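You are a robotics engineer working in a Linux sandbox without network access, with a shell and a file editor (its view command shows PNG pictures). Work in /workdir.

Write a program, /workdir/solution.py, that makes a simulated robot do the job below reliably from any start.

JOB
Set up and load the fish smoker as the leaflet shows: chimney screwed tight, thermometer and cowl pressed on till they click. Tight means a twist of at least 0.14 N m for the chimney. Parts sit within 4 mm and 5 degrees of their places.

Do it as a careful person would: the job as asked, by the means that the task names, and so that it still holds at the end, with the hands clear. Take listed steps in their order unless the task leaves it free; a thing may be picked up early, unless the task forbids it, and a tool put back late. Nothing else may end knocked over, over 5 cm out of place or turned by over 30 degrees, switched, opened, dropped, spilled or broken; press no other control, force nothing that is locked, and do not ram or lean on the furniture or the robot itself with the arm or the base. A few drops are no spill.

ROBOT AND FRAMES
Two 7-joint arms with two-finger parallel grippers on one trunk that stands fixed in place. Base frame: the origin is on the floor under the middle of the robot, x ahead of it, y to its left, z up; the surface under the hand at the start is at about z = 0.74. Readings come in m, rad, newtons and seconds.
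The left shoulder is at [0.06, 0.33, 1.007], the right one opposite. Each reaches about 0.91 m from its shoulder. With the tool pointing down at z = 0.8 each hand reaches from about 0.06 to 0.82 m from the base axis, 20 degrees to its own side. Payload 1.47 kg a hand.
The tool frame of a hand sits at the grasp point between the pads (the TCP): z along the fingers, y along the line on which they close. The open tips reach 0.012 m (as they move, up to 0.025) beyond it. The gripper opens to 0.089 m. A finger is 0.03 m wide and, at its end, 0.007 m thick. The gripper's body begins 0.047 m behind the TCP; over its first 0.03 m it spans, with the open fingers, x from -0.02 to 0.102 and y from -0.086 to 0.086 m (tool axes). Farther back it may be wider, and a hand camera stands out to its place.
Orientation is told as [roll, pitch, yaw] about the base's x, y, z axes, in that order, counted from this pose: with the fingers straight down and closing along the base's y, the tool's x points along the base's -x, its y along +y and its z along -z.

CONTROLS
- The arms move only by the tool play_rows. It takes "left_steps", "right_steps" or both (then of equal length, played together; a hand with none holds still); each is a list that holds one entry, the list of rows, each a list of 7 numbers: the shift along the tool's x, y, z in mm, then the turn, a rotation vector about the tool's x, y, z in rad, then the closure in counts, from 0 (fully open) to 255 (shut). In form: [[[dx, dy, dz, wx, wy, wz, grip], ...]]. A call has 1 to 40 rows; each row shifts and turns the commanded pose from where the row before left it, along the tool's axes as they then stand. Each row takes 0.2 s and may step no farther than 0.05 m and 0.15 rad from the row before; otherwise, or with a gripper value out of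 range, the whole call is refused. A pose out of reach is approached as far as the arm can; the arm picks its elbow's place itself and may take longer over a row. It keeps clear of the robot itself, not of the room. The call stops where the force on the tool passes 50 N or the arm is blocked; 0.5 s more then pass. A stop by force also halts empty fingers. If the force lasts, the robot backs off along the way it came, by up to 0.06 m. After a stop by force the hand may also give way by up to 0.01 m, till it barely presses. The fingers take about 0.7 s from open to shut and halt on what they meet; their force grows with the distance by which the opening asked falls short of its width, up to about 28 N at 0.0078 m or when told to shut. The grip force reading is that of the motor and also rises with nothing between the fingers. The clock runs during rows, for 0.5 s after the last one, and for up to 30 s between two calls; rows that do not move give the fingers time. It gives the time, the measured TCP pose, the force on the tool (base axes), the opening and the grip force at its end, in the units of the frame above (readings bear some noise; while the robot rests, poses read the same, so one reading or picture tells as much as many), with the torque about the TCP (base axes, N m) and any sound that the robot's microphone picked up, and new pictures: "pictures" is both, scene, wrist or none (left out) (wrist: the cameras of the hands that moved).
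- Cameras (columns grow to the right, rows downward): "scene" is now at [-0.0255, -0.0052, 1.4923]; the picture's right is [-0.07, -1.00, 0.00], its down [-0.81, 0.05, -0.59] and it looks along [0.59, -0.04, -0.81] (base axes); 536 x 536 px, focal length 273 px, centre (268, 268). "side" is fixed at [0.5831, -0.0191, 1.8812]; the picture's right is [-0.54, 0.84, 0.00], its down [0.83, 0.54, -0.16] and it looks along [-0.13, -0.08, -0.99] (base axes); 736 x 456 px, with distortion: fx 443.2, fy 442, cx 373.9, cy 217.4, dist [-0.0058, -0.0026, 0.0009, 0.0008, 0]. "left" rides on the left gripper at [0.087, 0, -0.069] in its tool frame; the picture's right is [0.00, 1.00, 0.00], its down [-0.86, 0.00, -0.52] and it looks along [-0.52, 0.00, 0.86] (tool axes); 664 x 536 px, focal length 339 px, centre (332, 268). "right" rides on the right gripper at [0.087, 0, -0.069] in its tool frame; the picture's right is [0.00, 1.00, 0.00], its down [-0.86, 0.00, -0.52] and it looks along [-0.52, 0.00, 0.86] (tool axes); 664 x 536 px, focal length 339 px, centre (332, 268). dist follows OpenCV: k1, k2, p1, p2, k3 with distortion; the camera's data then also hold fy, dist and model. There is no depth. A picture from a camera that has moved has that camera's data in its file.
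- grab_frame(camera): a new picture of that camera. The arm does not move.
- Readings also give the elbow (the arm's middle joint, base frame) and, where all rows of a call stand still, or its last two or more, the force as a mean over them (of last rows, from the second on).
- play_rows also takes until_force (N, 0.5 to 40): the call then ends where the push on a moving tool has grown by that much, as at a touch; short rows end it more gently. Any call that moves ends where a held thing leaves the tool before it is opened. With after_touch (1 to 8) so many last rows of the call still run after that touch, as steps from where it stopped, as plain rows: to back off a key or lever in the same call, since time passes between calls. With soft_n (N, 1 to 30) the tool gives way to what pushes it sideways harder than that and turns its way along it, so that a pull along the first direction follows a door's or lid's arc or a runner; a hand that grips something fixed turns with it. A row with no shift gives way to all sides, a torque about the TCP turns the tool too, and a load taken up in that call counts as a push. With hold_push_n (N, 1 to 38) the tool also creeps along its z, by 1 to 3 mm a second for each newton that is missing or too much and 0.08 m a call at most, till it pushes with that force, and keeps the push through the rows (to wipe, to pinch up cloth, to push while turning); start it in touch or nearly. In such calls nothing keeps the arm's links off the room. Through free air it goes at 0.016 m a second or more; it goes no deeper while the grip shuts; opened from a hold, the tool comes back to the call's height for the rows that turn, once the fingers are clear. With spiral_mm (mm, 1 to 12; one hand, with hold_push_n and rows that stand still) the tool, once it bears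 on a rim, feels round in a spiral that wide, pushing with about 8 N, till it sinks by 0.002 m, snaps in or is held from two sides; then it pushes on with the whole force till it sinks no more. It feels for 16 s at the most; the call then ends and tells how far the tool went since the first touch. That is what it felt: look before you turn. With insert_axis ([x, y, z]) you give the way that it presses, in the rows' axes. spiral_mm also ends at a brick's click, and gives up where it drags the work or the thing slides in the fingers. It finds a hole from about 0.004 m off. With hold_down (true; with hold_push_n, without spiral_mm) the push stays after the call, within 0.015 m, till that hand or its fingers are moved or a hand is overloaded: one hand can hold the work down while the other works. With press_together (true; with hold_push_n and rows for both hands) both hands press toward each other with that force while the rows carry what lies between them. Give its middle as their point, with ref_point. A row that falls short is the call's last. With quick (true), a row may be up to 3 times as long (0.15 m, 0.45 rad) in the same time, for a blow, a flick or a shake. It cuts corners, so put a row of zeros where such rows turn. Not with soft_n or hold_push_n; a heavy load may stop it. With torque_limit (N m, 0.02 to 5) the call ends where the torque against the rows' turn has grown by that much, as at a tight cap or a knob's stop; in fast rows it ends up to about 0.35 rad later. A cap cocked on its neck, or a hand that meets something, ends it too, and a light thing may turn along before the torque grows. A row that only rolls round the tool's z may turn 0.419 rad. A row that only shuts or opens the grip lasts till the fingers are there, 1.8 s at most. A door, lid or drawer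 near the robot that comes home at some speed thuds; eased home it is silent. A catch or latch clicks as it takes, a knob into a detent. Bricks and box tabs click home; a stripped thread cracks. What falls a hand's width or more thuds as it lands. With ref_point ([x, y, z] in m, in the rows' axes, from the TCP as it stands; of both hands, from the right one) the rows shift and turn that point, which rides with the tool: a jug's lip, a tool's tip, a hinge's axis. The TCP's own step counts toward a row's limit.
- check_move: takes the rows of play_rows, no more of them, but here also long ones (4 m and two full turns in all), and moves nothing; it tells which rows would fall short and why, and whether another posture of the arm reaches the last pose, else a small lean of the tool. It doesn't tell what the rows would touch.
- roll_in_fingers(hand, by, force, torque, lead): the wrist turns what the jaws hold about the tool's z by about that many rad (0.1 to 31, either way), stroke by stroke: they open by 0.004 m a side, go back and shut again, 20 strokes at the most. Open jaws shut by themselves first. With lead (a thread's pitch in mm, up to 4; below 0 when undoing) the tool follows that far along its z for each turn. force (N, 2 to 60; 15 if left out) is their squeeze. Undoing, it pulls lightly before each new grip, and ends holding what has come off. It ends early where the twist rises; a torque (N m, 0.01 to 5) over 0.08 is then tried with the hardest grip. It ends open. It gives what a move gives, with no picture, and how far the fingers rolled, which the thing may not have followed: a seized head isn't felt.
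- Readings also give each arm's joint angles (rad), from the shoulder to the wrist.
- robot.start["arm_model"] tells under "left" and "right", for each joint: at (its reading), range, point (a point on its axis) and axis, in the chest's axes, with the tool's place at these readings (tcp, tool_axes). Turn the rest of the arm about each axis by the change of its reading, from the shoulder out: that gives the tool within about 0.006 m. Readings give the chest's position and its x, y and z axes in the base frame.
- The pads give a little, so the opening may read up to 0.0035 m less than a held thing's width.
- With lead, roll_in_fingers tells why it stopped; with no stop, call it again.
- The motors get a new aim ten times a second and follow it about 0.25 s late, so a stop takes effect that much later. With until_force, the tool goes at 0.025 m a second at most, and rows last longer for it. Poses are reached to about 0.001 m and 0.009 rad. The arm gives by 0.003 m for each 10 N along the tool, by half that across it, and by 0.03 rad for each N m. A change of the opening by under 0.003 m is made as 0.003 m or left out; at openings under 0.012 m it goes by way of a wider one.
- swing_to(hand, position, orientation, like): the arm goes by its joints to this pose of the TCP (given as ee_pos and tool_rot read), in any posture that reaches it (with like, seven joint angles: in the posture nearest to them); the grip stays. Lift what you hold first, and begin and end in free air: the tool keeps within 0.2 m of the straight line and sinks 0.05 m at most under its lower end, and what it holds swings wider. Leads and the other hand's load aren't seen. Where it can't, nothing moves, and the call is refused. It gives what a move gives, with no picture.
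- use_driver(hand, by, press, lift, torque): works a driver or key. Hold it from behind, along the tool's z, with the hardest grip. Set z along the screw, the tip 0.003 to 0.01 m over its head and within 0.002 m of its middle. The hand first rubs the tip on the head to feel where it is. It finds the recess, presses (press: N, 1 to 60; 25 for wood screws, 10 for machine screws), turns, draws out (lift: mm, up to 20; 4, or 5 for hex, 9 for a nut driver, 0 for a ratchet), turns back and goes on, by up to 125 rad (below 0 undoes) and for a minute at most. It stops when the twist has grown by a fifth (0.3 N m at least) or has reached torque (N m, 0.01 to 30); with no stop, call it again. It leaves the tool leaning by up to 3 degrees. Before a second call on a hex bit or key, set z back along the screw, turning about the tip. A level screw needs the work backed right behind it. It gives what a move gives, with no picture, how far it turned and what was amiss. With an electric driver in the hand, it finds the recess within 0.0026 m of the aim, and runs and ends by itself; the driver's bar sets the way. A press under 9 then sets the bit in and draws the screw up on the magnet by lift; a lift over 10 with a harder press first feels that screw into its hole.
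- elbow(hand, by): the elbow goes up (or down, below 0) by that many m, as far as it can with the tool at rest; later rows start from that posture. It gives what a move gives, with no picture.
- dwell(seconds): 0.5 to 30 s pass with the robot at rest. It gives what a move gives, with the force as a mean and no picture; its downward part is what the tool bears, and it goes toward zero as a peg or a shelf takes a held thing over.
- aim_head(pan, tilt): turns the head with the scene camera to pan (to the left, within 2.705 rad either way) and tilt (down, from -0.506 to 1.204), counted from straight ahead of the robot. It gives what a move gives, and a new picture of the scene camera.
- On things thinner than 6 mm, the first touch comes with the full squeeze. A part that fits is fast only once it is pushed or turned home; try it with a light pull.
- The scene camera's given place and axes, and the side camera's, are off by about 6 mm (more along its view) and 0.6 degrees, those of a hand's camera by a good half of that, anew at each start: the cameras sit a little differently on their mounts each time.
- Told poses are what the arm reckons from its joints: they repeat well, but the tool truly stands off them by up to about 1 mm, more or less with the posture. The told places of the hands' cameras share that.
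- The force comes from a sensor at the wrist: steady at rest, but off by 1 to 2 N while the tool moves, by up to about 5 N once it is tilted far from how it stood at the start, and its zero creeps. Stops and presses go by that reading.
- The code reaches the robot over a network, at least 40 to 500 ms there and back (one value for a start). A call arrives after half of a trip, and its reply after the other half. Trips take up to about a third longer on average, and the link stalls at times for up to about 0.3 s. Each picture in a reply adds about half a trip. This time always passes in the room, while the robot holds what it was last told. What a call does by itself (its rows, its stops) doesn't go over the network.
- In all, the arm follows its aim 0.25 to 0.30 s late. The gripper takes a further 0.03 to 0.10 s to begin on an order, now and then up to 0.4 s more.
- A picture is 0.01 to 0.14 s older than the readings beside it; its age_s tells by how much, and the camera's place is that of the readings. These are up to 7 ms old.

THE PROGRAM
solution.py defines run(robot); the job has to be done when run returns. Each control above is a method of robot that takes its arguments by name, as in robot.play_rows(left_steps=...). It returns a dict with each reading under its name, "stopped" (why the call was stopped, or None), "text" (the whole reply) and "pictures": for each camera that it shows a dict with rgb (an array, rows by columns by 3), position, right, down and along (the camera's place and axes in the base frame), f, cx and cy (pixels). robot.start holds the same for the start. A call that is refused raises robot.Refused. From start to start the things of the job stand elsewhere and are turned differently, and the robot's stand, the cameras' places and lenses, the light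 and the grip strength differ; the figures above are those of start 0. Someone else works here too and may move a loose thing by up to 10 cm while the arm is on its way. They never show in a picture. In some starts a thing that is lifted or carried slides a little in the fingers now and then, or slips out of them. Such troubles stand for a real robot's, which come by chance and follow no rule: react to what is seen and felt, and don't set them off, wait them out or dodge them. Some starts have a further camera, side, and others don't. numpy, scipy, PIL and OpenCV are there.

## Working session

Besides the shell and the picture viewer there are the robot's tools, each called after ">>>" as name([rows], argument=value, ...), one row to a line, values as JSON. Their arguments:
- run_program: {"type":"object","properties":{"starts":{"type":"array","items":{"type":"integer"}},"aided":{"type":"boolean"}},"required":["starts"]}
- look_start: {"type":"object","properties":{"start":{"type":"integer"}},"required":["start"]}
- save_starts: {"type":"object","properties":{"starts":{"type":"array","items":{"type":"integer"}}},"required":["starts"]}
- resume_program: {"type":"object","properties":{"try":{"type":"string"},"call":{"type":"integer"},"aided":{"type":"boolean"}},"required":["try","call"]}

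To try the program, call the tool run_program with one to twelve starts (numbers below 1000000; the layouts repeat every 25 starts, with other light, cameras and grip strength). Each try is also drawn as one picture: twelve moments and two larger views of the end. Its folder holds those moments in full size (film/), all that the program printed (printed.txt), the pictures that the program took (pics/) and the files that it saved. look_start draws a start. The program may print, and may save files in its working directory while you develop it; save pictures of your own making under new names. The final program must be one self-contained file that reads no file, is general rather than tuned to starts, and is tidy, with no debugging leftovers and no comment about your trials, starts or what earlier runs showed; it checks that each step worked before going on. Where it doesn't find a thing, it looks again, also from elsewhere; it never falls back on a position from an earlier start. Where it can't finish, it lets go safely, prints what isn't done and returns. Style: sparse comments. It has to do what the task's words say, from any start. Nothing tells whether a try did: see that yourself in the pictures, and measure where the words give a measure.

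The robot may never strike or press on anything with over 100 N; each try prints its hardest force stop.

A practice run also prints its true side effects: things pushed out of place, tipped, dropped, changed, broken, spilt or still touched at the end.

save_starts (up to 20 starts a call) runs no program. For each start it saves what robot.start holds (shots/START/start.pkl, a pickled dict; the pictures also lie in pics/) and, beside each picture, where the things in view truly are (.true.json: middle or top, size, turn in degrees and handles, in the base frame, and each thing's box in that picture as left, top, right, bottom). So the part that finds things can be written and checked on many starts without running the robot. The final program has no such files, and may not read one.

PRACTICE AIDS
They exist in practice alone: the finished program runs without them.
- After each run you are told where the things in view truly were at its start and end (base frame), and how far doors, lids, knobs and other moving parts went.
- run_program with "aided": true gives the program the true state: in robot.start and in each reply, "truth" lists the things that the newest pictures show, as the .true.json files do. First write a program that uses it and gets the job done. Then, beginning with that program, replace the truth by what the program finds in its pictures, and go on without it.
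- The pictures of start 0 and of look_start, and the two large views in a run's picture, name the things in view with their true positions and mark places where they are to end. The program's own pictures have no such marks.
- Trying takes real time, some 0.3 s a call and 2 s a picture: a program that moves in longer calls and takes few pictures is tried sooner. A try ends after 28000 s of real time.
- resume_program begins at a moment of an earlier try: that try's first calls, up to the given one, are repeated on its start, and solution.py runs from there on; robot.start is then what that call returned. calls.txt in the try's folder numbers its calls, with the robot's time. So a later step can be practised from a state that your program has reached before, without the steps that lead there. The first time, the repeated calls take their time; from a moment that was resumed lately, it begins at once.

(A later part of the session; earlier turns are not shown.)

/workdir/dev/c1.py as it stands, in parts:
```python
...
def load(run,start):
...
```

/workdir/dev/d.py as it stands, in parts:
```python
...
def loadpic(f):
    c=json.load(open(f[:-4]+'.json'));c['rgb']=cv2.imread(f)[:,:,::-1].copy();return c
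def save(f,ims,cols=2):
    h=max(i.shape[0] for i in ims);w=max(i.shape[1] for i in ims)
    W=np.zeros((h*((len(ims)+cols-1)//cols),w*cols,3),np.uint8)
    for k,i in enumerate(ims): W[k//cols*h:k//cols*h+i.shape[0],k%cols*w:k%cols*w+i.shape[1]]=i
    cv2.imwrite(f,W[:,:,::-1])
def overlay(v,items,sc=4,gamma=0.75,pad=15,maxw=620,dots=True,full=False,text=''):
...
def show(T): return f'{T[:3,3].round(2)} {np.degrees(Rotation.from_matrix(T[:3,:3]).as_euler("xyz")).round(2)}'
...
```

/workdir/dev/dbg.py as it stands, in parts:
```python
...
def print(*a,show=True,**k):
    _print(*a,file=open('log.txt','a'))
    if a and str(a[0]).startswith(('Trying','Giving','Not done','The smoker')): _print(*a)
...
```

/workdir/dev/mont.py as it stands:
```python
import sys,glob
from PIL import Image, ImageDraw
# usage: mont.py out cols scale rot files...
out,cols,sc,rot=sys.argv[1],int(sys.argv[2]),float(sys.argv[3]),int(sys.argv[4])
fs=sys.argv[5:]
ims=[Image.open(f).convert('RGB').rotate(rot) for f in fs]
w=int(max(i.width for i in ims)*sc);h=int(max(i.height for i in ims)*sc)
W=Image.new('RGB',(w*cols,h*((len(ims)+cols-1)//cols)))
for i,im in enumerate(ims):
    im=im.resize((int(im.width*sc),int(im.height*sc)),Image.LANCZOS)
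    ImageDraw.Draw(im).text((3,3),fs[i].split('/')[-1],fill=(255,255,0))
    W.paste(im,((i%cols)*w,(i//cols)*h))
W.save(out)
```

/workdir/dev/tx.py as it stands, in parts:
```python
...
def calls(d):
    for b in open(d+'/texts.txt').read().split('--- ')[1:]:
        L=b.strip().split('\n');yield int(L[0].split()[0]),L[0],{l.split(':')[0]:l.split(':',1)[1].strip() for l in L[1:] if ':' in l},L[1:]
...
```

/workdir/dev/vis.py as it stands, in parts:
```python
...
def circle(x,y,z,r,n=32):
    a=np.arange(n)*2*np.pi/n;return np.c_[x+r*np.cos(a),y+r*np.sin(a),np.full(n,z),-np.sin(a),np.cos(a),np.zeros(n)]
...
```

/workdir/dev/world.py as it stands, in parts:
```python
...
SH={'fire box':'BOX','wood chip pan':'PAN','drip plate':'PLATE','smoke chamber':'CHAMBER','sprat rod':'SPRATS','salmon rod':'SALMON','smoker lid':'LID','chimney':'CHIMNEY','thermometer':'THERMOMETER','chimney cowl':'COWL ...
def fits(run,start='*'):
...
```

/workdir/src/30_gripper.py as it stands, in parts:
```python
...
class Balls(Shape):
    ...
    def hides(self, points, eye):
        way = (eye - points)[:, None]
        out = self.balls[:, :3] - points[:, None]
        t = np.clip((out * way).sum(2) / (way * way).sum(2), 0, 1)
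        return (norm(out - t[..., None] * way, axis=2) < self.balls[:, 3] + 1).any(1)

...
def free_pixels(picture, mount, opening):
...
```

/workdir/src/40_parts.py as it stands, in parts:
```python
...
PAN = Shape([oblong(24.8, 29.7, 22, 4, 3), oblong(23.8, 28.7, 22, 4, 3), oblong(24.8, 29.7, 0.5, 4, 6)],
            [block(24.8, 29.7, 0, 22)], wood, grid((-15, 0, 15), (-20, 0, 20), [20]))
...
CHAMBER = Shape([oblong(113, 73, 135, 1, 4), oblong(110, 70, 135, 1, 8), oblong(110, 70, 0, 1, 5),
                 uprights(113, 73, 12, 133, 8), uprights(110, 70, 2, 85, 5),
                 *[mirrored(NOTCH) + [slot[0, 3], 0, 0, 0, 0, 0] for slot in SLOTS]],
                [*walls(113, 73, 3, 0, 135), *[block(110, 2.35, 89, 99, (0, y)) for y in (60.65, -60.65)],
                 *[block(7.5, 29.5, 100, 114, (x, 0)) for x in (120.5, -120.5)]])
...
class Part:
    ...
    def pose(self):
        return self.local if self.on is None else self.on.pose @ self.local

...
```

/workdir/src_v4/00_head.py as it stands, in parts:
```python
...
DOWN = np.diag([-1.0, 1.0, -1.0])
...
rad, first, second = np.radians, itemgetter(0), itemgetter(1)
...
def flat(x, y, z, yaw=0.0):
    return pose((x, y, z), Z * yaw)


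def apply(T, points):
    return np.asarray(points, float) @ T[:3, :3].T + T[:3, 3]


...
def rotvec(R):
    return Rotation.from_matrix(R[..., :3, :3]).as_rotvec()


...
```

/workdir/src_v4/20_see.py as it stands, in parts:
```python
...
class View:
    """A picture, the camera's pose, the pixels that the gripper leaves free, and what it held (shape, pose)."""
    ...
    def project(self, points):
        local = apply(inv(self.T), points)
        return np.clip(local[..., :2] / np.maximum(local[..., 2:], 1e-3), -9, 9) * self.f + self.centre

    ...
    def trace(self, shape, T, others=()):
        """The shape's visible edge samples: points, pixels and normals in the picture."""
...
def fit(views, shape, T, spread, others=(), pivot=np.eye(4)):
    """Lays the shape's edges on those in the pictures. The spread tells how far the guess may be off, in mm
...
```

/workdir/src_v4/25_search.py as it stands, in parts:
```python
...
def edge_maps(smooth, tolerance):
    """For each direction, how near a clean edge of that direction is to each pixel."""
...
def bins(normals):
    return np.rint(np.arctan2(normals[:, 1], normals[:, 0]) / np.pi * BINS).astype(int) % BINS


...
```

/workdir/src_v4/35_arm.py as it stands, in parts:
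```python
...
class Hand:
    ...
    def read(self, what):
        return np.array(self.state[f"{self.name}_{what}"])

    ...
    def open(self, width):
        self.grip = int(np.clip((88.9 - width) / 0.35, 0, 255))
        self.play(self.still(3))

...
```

```bash
cd /workdir/dev; cat > ch1.py <<'E'
from world import *
F=fits(41,154)
f=F[31];v=f['views'][0]
import pickle
def dl(A,B):
    D=inv(A)@B;return np.r_[D[:3,3],np.degrees(rotvec(D))].round(1)
T0=f['T0']
# pivot: at the pads
eye=apply(inv(T0),v.eye);print('eye',eye)
piv=pose((0,np.sign(eye[1])*71.5,123))
for sp in [(0.1,0.05,1.5,4,0.5,0.3),(0.1,0.05,0.3,4,0.5,0.3),(5,0.15,8,4,8,0.4),(1,1,1,2,1,0.4),(1,1,3,2,1,1)]:
    T,s=fit([v],CHAMBER,T0,sp,f['others'],piv);print(sp,dl(T0,T),dl(T0@piv,T@piv),round(s,3))
ims=[]
for T in (fit([v],CHAMBER,T0,(0.1,0.05,0.3,4,0.5,0.3),f['others'],piv)[0],f['T']):
    im=cv2.resize(np.clip(255*(v.rgb/255.)**0.6,0,255).astype(np.uint8),None,fx=2,fy=2,interpolation=cv2.INTER_CUBIC)
    for q in v.trace(CHAMBER,T,f['others'])[1]: cv2.circle(im,tuple(np.round((q*2+.5)*8).astype(int)),8,(255,0,0),-1,cv2.LINE_AA,3)
    ims.append(im[:,560:])
cv2.imwrite('/tmp/m.jpg',np.hstack(ims)[:,:,::-1],[1,92])
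E
python ch1.py
```

```text
eye [-83.1  -70.56 206.56]
(0.1, 0.05, 1.5, 4, 0.5, 0.3) [-2.1 -7.  -3.7 -3.1  0.9  0. ] [ 0.  -0.2  0.  -3.1  0.9  0. ] 0.356
(0.1, 0.05, 0.3, 4, 0.5, 0.3) [-2.  -7.  -3.7 -3.1  0.9  0. ] [ 0.  -0.2  0.1 -3.1  0.9  0. ] 0.357
(5, 0.15, 8, 4, 8, 0.4) [-3.5 -4.6  3.1 -2.1 -0.1 -0. ] [-3.7  0.1  5.7 -2.1 -0.1 -0. ] 0.496
(1, 1, 1, 2, 1, 0.4) [ 0.  -2.  -2.2 -1.  -0.2 -0.1] [-0.5  0.2 -1.  -1.  -0.2 -0.1] 0.561
(1, 1, 3, 2, 1, 1) [-0.2 -2.  -2.2 -1.  -0.3 -0.1] [-1.1  0.2 -1.  -1.  -0.3 -0.1] 0.574
```

```bash
cd /workdir/dev; cat > ch2.py <<'E'
from world import *
out=[]
for d in sorted(glob.glob('/workdir/runs/03[4-9]_start*')+glob.glob('/workdir/runs/041_start*')):
    L=open(d+'/log.txt').read().split('\n');ns=[];prev=None
    for l in L:
        w=l.split()
        if 'grip chamber' in l: prev=0
        if 'held chamber' in l and prev is not None and prev<2: ns.append((int(w[1]),prev));prev+=1
    if not ns: continue
    rec=[]
    with open(d+'/fits.pkl','rb') as f:
        while True:
            try: r=pickle.load(f)
            except EOFError: break
            for n,k in ns:
                if r[0]==n: rec.append((d[-12:],k,r))
            if r[0]>ns[-1][0]: break
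    out+=rec
pickle.dump(out,open('/tmp/chheld.pkl','wb'));print(len(out))
E
python ch2.py
cat > ch3.py <<'E'
from world import *
def mk(r):
    n,kind,name,T0,T,score,vs,others=r;V=[]
    for png,VT,ff,c,free,*loads in vs:
        rgb=cv2.imdecode(png,1);V.append(View({'rgb':rgb,'f':ff,'cx':c[0]+.5,'cy':c[1]+.5},VT,np.unpackbits(free)[:rgb.shape[0]*rgb.shape[1]].reshape(rgb.shape[:2]),[]))
    return V,T0,T,score,[(globals()[SH[a]],b) for a,b in others]
R=pickle.load(open('/tmp/chheld.pkl','rb'))
def dl(A,B):
    D=inv(A)@B;return np.r_[D[:3,3],np.degrees(rotvec(D))].round(1)
if __name__=='__main__':
  for tag,k,r in R:
    if k: continue
    V,T0,T,score,oth=mk(r);eye=apply(inv(T0),V[0].eye);sg=np.sign(eye[1]);piv=pose((0,sg*71.5,123))
    o=[f'{dl(T0@piv,T@piv)*[1,sg,1,sg,1,1]} {score:.2f}']
    for sp in [(1,1,2,2,1,0.5),(3,1,8,4,4,0.6),(3,1,8,12,4,0.6)]:
        U,s=fit(V,CHAMBER,T0,sp,oth,piv);o.append(f'{dl(T0@piv,U@piv)*[1,sg,1,sg,1,1]} {s:.2f}')
    print(tag[-3:],' | '.join(o))
E
python ch3.py
```

```text
85
100 [ 0.  -0.  -0.4  1.2  0.1  0.1] 0.51 | [ 0.8 -0.2  0.2  1.3  0.3 -0. ] 0.52 | [ 0.  -0.  -0.3  1.2  0.1  0.1] 0.51 | [ 0.8 -0.1  0.2  1.3  0.3 -0. ] 0.51
103 [ 0.  -0.1  0.2  1.1  0.  -0.1] 0.61 | [-0.1 -0.1 -1.4  0.8  0.2 -0.1] 0.59 | [-0.6 -0.3 -8.5 -0.5  1.   0. ] 0.39 | [-0.6 -0.3 -8.6 -0.5  1.   0. ] 0.39
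106 [-1.5 -0.2 -0.4  1.4  0.5 -0.2] 0.52 | [-1.5 -0.2 -0.5  1.4  0.5 -0.2] 0.52 | [-1.5 -0.2 -0.4  1.4  0.5 -0.2] 0.52 | [-1.6 -0.2 -0.2  1.5  0.1 -0.2] 0.53
110 [-0.1 -0.1 -0.9  0.6 -0.2 -0.3] 0.45 | [-0.3 -0.1 -1.   0.6 -0.2 -0.3] 0.45 | [-1.6 -0.2 -3.5 -0.  -0.8 -0.3] 0.37 | [-0.2 -0.1 -1.   0.6 -0.2 -0.3] 0.45
111 [-0.3 -0.1  0.1  1.3  0.   0.1] 0.57 | [-0.8 -0.2  0.3  1.3 -0.1  0. ] 0.58 | [-0.8 -0.2  0.2  1.3 -0.1  0. ] 0.56 | [-0.8 -0.2  0.3  1.3 -0.1  0. ] 0.58
114 [-0.1 -0.1 -0.   1.3  0.   0.1] 0.59 | [-0.7 -0.1  0.2  1.3 -0.1  0. ] 0.59 | [-0.7 -0.1  0.2  1.3 -0.1  0. ] 0.60 | [-0.7 -0.1  0.2  1.3 -0.1  0. ] 0.60
115 [ 0.  -0.2 -1.2  1.1 -0.2  0. ] 0.60 | [ 0.3 -0.2 -1.3  1.  -0.1  0. ] 0.59 | [ 0.7 -0.1  0.4  1.3 -0.3 -0. ] 0.60 | [ 0.7 -0.1  0.3  1.3 -0.3 -0. ] 0.60
116 [ 0.2 -0.1 -1.3  0.9  0.1 -0.1] 0.58 | [ 0.4 -0.  -1.4  0.8  0.1 -0.1] 0.58 | [ 0.4 -0.  -1.4  0.8  0.1 -0.1] 0.58 | [ 0.3 -0.1 -1.3  0.9  0.1 -0.1] 0.57
117 [-0.1 -0.  -1.2  0.9  0.4 -0.1] 0.56 | [-0.2 -0.  -1.3  0.9  0.4 -0.1] 0.56 | [-0.4 -0.3 -6.5 -0.2  1.3 -0.1] 0.41 | [-0.1 -0.1 -8.6 -0.4  0.2 -0.2] 0.40
118 [ 0.  -0.2 -1.3  0.9 -0.1 -0.1] 0.59 | [-0.  -0.2 -1.3  0.9 -0.1 -0.1] 0.59 | [ 0.2 -0.1  0.2  1.2 -0.3 -0.1] 0.58 | [-0.  -0.2 -1.4  0.9 -0.1 -0.1] 0.59
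119 [-0.1 -0.2  0.1  1.4  0.3 -0.2] 0.52 | [-0.  -0.2  0.1  1.4  0.3 -0.2] 0.52 | [-0.5 -0.1 -0.1  1.4  0.2 -0.3] 0.51 | [-0.5 -0.1 -0.1  1.4  0.2 -0.3] 0.51
120 [-0.2 -0.1 -0.2  1.1  0.3 -0. ] 0.58 | [-0.7 -0.2  0.   1.2  0.2 -0.1] 0.59 | [-0.6 -0.1 -0.   1.2  0.2 -0.1] 0.59 | [-0.7 -0.2  0.   1.2  0.2 -0.1] 0.59
122 [ 0.1 -0.  -1.3  0.8 -0.  -0.1] 0.50 | [ 0.7 -0.   0.4  1.1 -0.1 -0.1] 0.53 | [ 0.7 -0.1  0.4  1.1 -0.1 -0.1] 0.53 | [ 0.7 -0.1  0.4  1.1 -0.1 -0.1] 0.54
123 [-0.  -0.2  1.5  1.8  0.4 -0.3] 0.42 | [-0.4 -0.4 -0.6  1.5  0.6 -0.2] 0.40 | [ 0.5 -0.4 -1.1  1.4  0.1 -0.4] 0.41 | [ 0.5 -0.4 -1.1  1.4  0.1 -0.4] 0.41
101 [-0.1 -0.  -1.4  0.8  0.1 -0.4] 0.52 | [-0.9  0.1 -1.4  0.8  0.  -0.3] 0.53 | [-1.   0.1 -1.4  0.7 -0.  -0.2] 0.53 | [-1.3  0.1 -1.5  0.7 -0.1 -0.2] 0.53
101 [-0.4 -0.3 -0.4  1.3 -0.2 -0.2] 0.43 | [-0.8 -0.3 -0.6  1.2 -0.3 -0.3] 0.45 | [-0.7 -0.3 -0.6  1.2 -0.3 -0.2] 0.45 | [-0.9 -0.2 -0.5  1.2 -0.3 -0.3] 0.45
108 [ 0.2 -0.2 -1.   1.1  0.   0.2] 0.60 | [ 0.3 -0.2  0.5  1.4 -0.1  0.1] 0.61 | [-0.4 -0.3 -1.   1.1 -0.1  0.1] 0.59 | [-0.4 -0.3 -1.   1.1 -0.1  0.1] 0.59
109 [ 0.  -0.2 -1.2  1.2 -0.   0.1] 0.60 | [ 0.  -0.3 -1.3  1.2  0.   0.1] 0.61 | [ 0.5 -0.3 -1.5  1.1  0.1  0.2] 0.60 | [ 0.3 -0.3 -1.4  1.1  0.1  0.2] 0.61
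112 [ 2.4 -0.2 -0.2  1.  -0.3  0. ] 0.60 | [ 1.7 -0.  -0.5  0.9 -0.5  0.1] 0.58 | [ 2.5 -0.2 -0.2  1.  -0.3  0. ] 0.60 | [ 2.1 -0.1 -0.4  1.  -0.4  0.1] 0.58
143 [ 0.1 -0.   2.1  1.4  0.1 -0.4] 0.54 | [ 0.2  0.   2.1  1.4  0.1 -0.4] 0.54 | [ 0.2  0.   2.1  1.4  0.1 -0.4] 0.54 | [ 1.  -0.   2.4  1.5  0.3 -0.4] 0.53
148 [ 0.  -0.2  0.1  1.3  0.2 -0.1] 0.43 | [ 0.2 -0.3 -0.9  1.1 -0.1 -0.1] 0.42 | [ 0.1 -0.3 -0.1  1.2  0.2 -0.1] 0.43 | [ 0.1 -0.3 -0.9  1.1 -0.1 -0.1] 0.41
149 [-0.1 -0.1 -0.2  1.4  0.2  0.1] 0.61 | [-0.2 -0.2 -0.3  1.4  0.1  0.1] 0.61 | [-0.2 -0.2 -0.3  1.4  0.1  0.1] 0.61 | [-0.2 -0.2 -0.6  1.3  0.1  0.1] 0.60
125 [ 0.  -0.1 -0.5  1.  -0.3 -0.1] 0.57 | [ 0.2 -0.2 -0.7  1.  -0.3 -0.1] 0.57 | [  4.   -0.5 -10.4  -0.7  -0.7   0.1] 0.41 | [  3.4  -0.5 -10.1  -0.6  -0.8   0.1] 0.39
126 [ 0.5 -0.  -0.3  1.3 -0.2 -0.2] 0.48 | [ 1.4 -0.2 -0.2  1.4  0.  -0.1] 0.50 | [ 1.4 -0.2 -0.2  1.4  0.  -0.1] 0.50 | [ 1.1 -0.1 -0.2  1.3 -0.  -0.1] 0.48
127 [ 0.3 -0.1 -1.6  0.8  0.  -0.2] 0.55 | [-0.3 -0.2 -1.7  0.8 -0.  -0.2] 0.51 | [ 0.5 -0.2 -4.1  0.2  0.6 -0.1] 0.47 | [ 1.2 -0.1 -4.8  0.1  0.8 -0. ] 0.45
128 [-0.1 -0.1  0.3  1.4 -0.2  0.1] 0.58 | [-0.2 -0.1  0.2  1.4 -0.3  0.1] 0.59 | [-0.2 -0.1  0.2  1.4 -0.3  0.1] 0.58 | [-0.9 -0.3 -0.9  1.3 -0.2  0.1] 0.57
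129 [-0.1 -0.1  0.1  1.1  0.1  0.1] 0.56 | [-0.1 -0.1  0.1  1.1  0.1  0.1] 0.56 | [-0.2 -0.1  0.1  1.1  0.1  0.1] 0.56 | [-0.6 -0.1 -0.4  1.1 -0.   0. ] 0.55
130 [ 0.1 -0.  -1.2  0.7  0.3 -0.2] 0.51 | [ 0.5 -0.1  0.6  1.1  0.1 -0.3] 0.53 | [ 0.9  0.   0.4  1.   0.2 -0.2] 0.54 | [ 0.9  0.   0.4  1.   0.2 -0.2] 0.54
131 [ 0.  -0.2 -0.4  1.3 -0.3  0.1] 0.54 | [ 0.3 -0.3 -0.9  1.2 -0.4  0.1] 0.54 | [ 0.3 -0.3 -0.9  1.2 -0.4  0.1] 0.53 | [ 0.2 -0.2 -1.   1.2 -0.4  0.1] 0.53
132 [-0.2 -0.1  0.1  1.4 -0.1  0. ] 0.62 | [-0.4 -0.2  0.1  1.4 -0.2  0. ] 0.63 | [-0.4 -0.2  0.1  1.4 -0.2  0. ] 0.63 | [-0.4 -0.2  0.1  1.4 -0.2  0. ] 0.63
133 [-0.2 -0.1 -0.5  1.2  0.2  0.2] 0.61 | [-0.9 -0.2 -0.1  1.3  0.   0.1] 0.62 | [-0.9 -0.2 -0.2  1.2  0.   0.1] 0.62 | [-0.8 -0.2  0.4  1.3  0.1  0. ] 0.63
134 [ 0.1 -0.1 -0.8  0.7  0.2 -0.3] 0.59 | [ 0.5 -0.1 -1.   0.7  0.3 -0.3] 0.60 | [ 0.3 -0.3 -4.5 -0.1  0.9 -0.3] 0.43 | [ 0.4 -0.1 -0.9  0.7  0.2 -0.3] 0.59
135 [ 0.  -0.   0.7  1.4  0.4  0. ] 0.51 | [-0.   0.   0.3  1.3  0.3 -0. ] 0.51 | [  1.8  -0.  -12.3  -0.9   0.3   0.1] 0.39 | [  2.2  -0.4 -10.7  -0.6  -0.5  -0.2] 0.34
136 [ 0.2 -0.2  0.4  1.3  0.2  0. ] 0.56 | [-0.  -0.2 -1.1  1.   0.4  0.1] 0.55 | [ 0.2 -0.2  0.1  1.3  0.2  0. ] 0.55 | [ 0.2 -0.2  0.3  1.3  0.2  0. ] 0.56
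137 [-0.2 -0.2 -0.1  1.2 -0.1 -0.1] 0.50 | [-0.3 -0.2 -0.2  1.2 -0.2 -0.1] 0.50 | [-0.3 -0.2 -0.2  1.2 -0.2 -0.1] 0.50 | [-0.3 -0.2 -1.5  1.  -0.4 -0.2] 0.47
139 [ 0.1 -0.1 -0.1  1.3 -0.3  0.1] 0.58 | [ 0.2 -0.2 -0.1  1.3 -0.3  0.1] 0.59 | [ 0.2 -0.2 -0.   1.3 -0.3  0.1] 0.59 | [ 0.2 -0.1 -0.   1.3 -0.3  0.1] 0.58
140 [ 0.1 -0.1 -0.9  1.   0.5  0.1] 0.63 | [ 0.  -0.1 -0.9  1.   0.5  0.1] 0.63 | [ 0.  -0.1 -0.9  1.   0.5  0.1] 0.64 | [-0.  -0.1  0.5  1.2  0.4 -0. ] 0.62
141 [ 0.  -0.  -0.1  1.2 -0.1 -0.1] 0.58 | [-0.  -0.1 -0.2  1.2 -0.1 -0.1] 0.58 | [-1.  -0.3 -1.6  1.  -0.  -0.1] 0.57 | [ 0.2 -0.  -0.3  1.2 -0.  -0. ] 0.59
142 [ 0.1 -0.  -0.8  1.   0.2 -0. ] 0.61 | [-0.3 -0.1  0.2  1.2  0.2 -0.1] 0.62 | [-0.2 -0.1  0.2  1.2  0.2 -0.1] 0.62 | [-0.3 -0.1  0.2  1.2  0.2 -0.1] 0.62
144 [ 0.  -0.1 -0.1  1.6  0.1 -0.2] 0.53 | [ 0.1 -0.2 -0.2  1.6  0.1 -0.2] 0.53 | [ 0.1 -0.2 -0.2  1.6  0.1 -0.2] 0.53 | [ 0.2 -0.2 -0.5  1.5  0.1 -0.2] 0.50
154 [-3.7 -0.1  5.7  2.1 -0.1 -0. ] 0.50 | [-1.1 -0.2 -1.   1.  -0.3 -0.1] 0.57 | [-1.3 -0.2  2.1  1.5  0.  -0. ] 0.51 | [-1.3 -0.1  0.8  1.3 -0.2 -0.1] 0.55
154 [-2.9 -0.   5.4  2.2 -0.1 -0. ] 0.50 | [ 0.2 -0.1 -1.2  1.1 -0.3 -0.1] 0.56 | [-0.6 -0.1  1.5  1.6 -0.1 -0. ] 0.53 | [-0.6  0.3 -5.3  2.8  0.4  0. ] 0.33
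174 [-0.3  0.  -1.7 -1.4  0.3 -0. ] 0.22 | [-0.4 -1.4 -1.4 -0.8  0.3 -0.1] 0.33 | [ 0.3 -1.4 -1.6 -0.8  0.5 -0.1] 0.32 | [-0.7  0.8 -3.7 10.1 -1.7 -0.2] 0.37
```

```bash
cd /workdir; python dev/mont.py /tmp/m.jpg 2 1 0 runs/041_start142/f014* runs/041_start142/f015* runs/041_start142/f018* runs/041_start142/f019*; python dev/tx.py 041 142 155 168 | cut -c1-140
```

```text
155 play_ r [0.5142,0.0341,0.7819] [0.023,-0.026,-1.545] [-0.1,0.1,0.2] 0.06 
156 play_ r [0.5842,-0.0755,0.8394] [0.016,-0.011,-1.571] [-0.2,-0.1,-0.5] 0.06 
157 play_ r [0.6531,-0.1858,0.84] [0.004,-0.003,-1.594] [-0.2,0.2,-0.4] 0.06 
159 play_ r [0.6537,-0.1881,0.8368] [0.005,0.153,-1.597] [-0.2,0.2,-0.4] 0.06 
160 play_ r [0.6541,-0.1879,0.7924] [0.005,0.152,-1.597] [-0.2,0.0,-0.5] 0.06 
162 play_ r [0.6541,-0.1879,0.7903] [0.014,0.143,-1.604] [-0.2,0.0,-0.4] 0.06 
163 play_ r [0.6542,-0.1876,0.7867] [0.016,0.14,-1.602] [-0.6,0.4,0.4] 0.06 T
164 play_ r [0.6537,-0.1885,0.7949] [0.01,0.159,-1.595] [-0.2,0.1,-0.5] 0.06 
166 play_ r [0.6536,-0.1883,0.7903] [0.017,0.148,-1.594] [-0.2,0.0,-0.5] 0.06 
167 play_ r [0.6542,-0.188,0.7867] [0.025,0.145,-1.592] [-0.6,0.1,0.8] 0.06 T
168 play_ r [0.6535,-0.1884,0.7952] [0.002,0.157,-1.604] [-0.3,0.1,-0.6] 0.06 
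```

View /tmp/m.jpg

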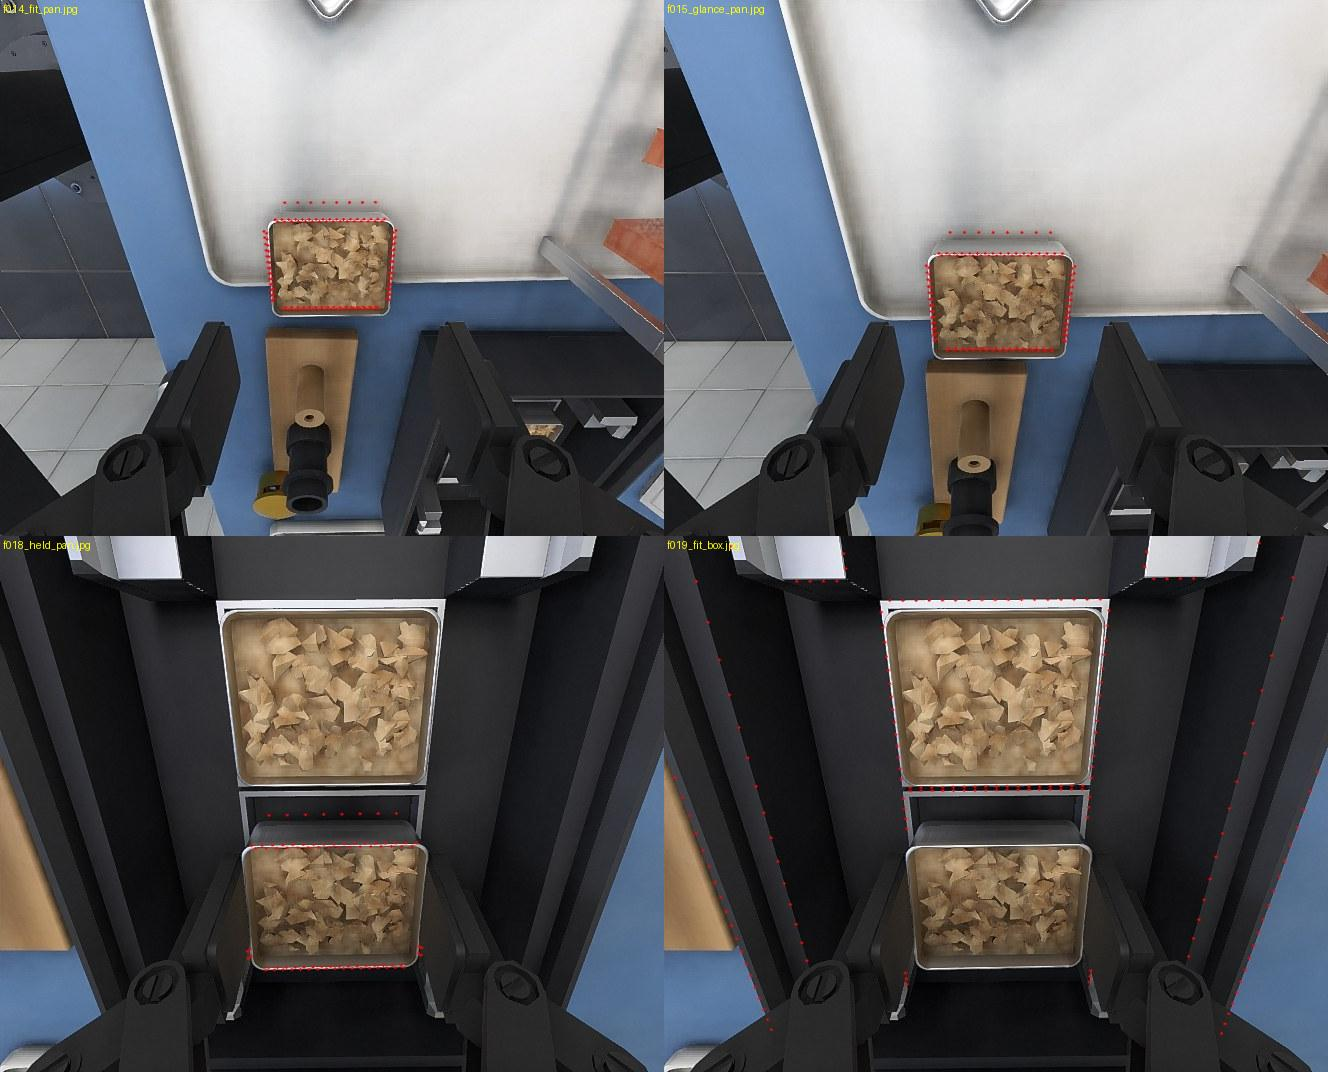

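```bash
cd /workdir/dev; cat > tl0.py <<'E'
from world import *
import tx_ as tx
def survey_views(run,start,n_end):
    """the six overview pictures before call n_end"""
    d=f'/workdir/runs/{run:03d}_start{start}'
    ck=pickle.load(open(sorted(glob.glob(d+'/ck_*'))[-1],'rb'));M={'left':ck['hands'][0][0],'right':ck['hands'][1][0]}
    C=[l.split() for l in open(d+'/calls.txt') if l[0].isdigit()]
    grabs=[int(c[0]) for c in C if c[-1]=='grab_frame']
    pics=sorted(glob.glob(d+'/pics/*.png'),key=lambda f:int(os.path.basename(f).split('_')[0]));pics=[p for p in pics if not os.path.basename(p).startswith('000')]
    assert len(pics)==len(grabs),(len(pics),len(grabs))
    S={n:v for n,h,v,L in tx.calls(d)};V=[]
    for g,p in [x for x in zip(grabs,pics) if x[0]<=n_end][-6:]:
        h=p.split('_')[-1][:-4];s=S[max(k for k in S if k<g)]
        T=pose(np.array(eval(s[h+'_ee_pos']))*1000,Rotation.from_euler('xyz',eval(s[h+'_tool_rot'])).as_matrix()@DOWN)
        pic=loadpic(p);V.append(View(pic,T@M[h],free_pixels(pic,M[h],88.9)))
    return V,ck
E
sed -n 1,6p tx.py > tx_.py
cat > tl1.py <<'E'
from tl0 import *
def guess_askew(views, shape, T, spread, keep, N=30000, seed=0):
    rng, spread = np.random.default_rng(seed), np.array(spread, float)
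    edges = shape.edges[~shape.hides(shape.edges[:, :3], 500 * Z)]
    edges = edges[::1 + len(edges) // 70]
    steps = rng.uniform(-1, 1, (N, 6)) * spread
    for tolerance, best, scatter in ((13, 500, 0.12), (9, 200, 0.07), (5, 100, 0.04), (3, keep, 0)):
        turns = Rotation.from_rotvec(rad(steps[:, 3:])).as_matrix() @ T[:3, :3]
        points = edges[:, :3] @ turns.transpose(0, 2, 1) + (T[:3, 3] + steps[:, :3])[:, None]
        ahead, score = points + edges[:, 3:] @ turns.transpose(0, 2, 1), 0
        for view in views:
            pixels = view.project(points)
            x, y = np.moveaxis(np.clip(np.rint(pixels).astype(int), 0, np.array(view.free.shape[::-1]) - 1), 2, 0)
            kinds = bins(((view.project(ahead) - pixels)[..., ::-1] * [-1, 1]).reshape(-1, 2)).reshape(x.shape)
            score = score + (edge_maps(view.smooth, tolerance) * view.free)[kinds, y, x].sum(1)
        order = np.argsort(-score)[:best]
        found = [pose(T[:3, 3] + steps[i, :3], turns[i]) for i in order[:keep]]
        steps = np.repeat(steps[order], 20, 0) + rng.normal(0, scatter, (20 * best, 6)) * spread
    return found
if __name__=='__main__':
  for n in (283,308,333):
    V,ck=survey_views(41,174,n)
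    T0=flat(614,-183,780,rad(-90))
    for seed in range(3):
        t=time.time();G=guess_askew(V,CHAMBER,T0,(70,70,40,30,30,25),4,seed=seed);t1=time.time()-t
        Fs=[fit(V,CHAMBER,T,(4,4,4,2,2,2)) for T in G];T,s=max(Fs,key=second)
        print(n,round(t1,1),apply(T,67*Z),show(T),[round(f[1],2) for f in Fs])
  save('/tmp/m.jpg',[overlay(v,[(CHAMBER,T)],sc=1.5) for v in V if len(v.trace(CHAMBER,T)[0])>50],3)
E
python tl1.py
```

```text
283 3.3 [ 607.74 -208.69  839.36] [ 601.61 -193.05  774.5 ] [ -6.32  13.1  -94.64] [0.52, 0.52, 0.48, 0.52]
283 3.3 [ 607.53 -209.44  839.91] [ 601.31 -194.3   774.93] [ -6.37  12.65 -94.71] [0.51, 0.52, 0.52, 0.52]
283 3.3 [ 607.76 -208.57  839.37] [ 601.63 -192.87  774.53] [ -6.32  13.15 -94.62] [0.51, 0.48, 0.52, 0.48]
308 3.2 [ 606.76 -209.14  841.15] [ 600.39 -193.81  776.24] [ -6.52  12.82 -94.67] [0.57, 0.57, 0.57, 0.57]
308 3.1 [ 606.76 -209.14  841.15] [ 600.38 -193.81  776.24] [ -6.52  12.81 -94.67] [0.57, 0.57, 0.22, 0.22]
308 3.4 [ 606.76 -209.14  841.15] [ 600.38 -193.81  776.24] [ -6.52  12.81 -94.67] [0.57, 0.57, 0.57, 0.57]
333 3.4 [ 607.2  -209.29  840.35] [ 600.84 -193.99  775.43] [ -6.51  12.78 -94.72] [0.51, 0.53, 0.53, 0.51]
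333 3.3 [ 607.2  -209.28  840.36] [ 600.84 -193.98  775.44] [ -6.51  12.78 -94.72] [0.51, 0.51, 0.53, 0.53]
333 3.4 [ 607.2  -209.28  840.37] [ 600.84 -193.98  775.45] [ -6.51  12.78 -94.72] [0.47, 0.53, 0.51, 0.36]
```

```bash
cd /workdir/dev; python tx.py 041 142 112 115 | cut -c1-120; cat > tl2.py <<'E'
from tl1 import *
V,ck=survey_views(41,142,142)
T0=flat(540,20,770,rad(-89))
for seed in range(3):
    t=time.time();G=guess_askew(V,PAN,T0,(80,80,35,35,35,25),4,seed=seed);t1=time.time()-t
    Fs=[fit(V,PAN,T,(5,5,5,5,5,5)) for T in G];T,s=max(Fs,key=second)
    print(round(t1,1),show(T),[round(f[1],2) for f in Fs])
U=flat(517.8,29.8,744,rad(-89))
for sp in ((8,8,3,1,1,5),(8,8,8,8,8,5),(8,8,8,15,15,5),(8,8,8,25,25,5)):
    T,s=fit(V,PAN,U,sp);print(sp,show(T),round(s,2))
f=fits(41,142)[14]
for sp in ((8,8,3,1,1,5),(8,8,8,8,8,5),(8,8,8,15,15,5),(8,8,8,25,25,5)):
    T,s=fit(f['views'],PAN,f['T0'],sp,f['others']);print('close',sp,show(T),round(s,2))
for seed in range(3):
    G=guess_askew(f['views'],PAN,f['T0'],(10,10,10,25,25,10),4,N=5000,seed=seed);Fs=[fit(f['views'],PAN,T,(3,3,3,3,3,3)) for T in G];T,s=max(Fs,key=second)
    print(show(T),[round(f[1],2) for f in Fs])
E
python tl2.py
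```

```text
112 play_ r [0.4897,0.0689,0.7756] [0.016,0.01,-1.548] [-0.3,-0.2,0.1] 0.06 
113 play_ r [0.5454,-0.0179,0.8405] [0.011,0.009,-1.564] [0.4,-0.8,0.3] 0.0284  stopped in row 6 (right hand): the held 
114 play_ r [0.5455,-0.018,0.8404] [0.012,0.007,-1.566] [0.0,0.0,0.1] 0.0 
115 play_ r [0.5455,-0.0179,0.8404] [0.012,0.007,-1.566] [-0.1,0.1,0.0] 0.068 
3.2 [516.8   26.14 751.42] [ -0.7  -12.25 -88.91] [0.69, 0.69, 0.69, 0.69]
3.2 [516.68  26.17 751.32] [ -1.13 -12.28 -88.57] [0.69, 0.68, 0.68, 0.69]
3.2 [516.99  26.13 751.36] [ -0.38 -12.27 -88.98] [0.69, 0.68, 0.69, 0.68]
(8, 8, 3, 1, 1, 5) [517.8   29.86 746.58] [  1.64  -1.2  -89.05] 0.63
(8, 8, 8, 8, 8, 5) [517.83  29.88 746.59] [  1.83  -1.22 -89.13] 0.63
(8, 8, 8, 15, 15, 5) [516.51  26.13 751.42] [ -1.65 -12.27 -88.34] 0.69
(8, 8, 8, 25, 25, 5) [517.09  26.06 751.33] [ -0.16 -12.34 -88.82] 0.69
close (8, 8, 3, 1, 1, 5) [515.74  33.35 750.21] [  1.76  -1.42 -88.61] 0.62
close (8, 8, 8, 8, 8, 5) [515.06  27.39 750.34] [ -1.76 -12.76 -89.89] 0.72
close (8, 8, 8, 15, 15, 5) [516.65  24.33 746.51] [  2.61 -15.04 -89.24] 0.62
close (8, 8, 8, 25, 25, 5) [515.84  25.8  748.89] [ -0.95 -13.98 -89.79] 0.68
[515.61  26.93 749.95] [  0.55 -13.33 -89.34] [0.74, 0.73, 0.72, 0.73]
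[515.63  26.92 749.93] [  0.61 -13.35 -89.33] [0.73, 0.74, 0.73, 0.73]
[515.61  26.93 749.95] [  0.58 -13.36 -89.34] [0.74, 0.72, 0.73, 0.73]
```

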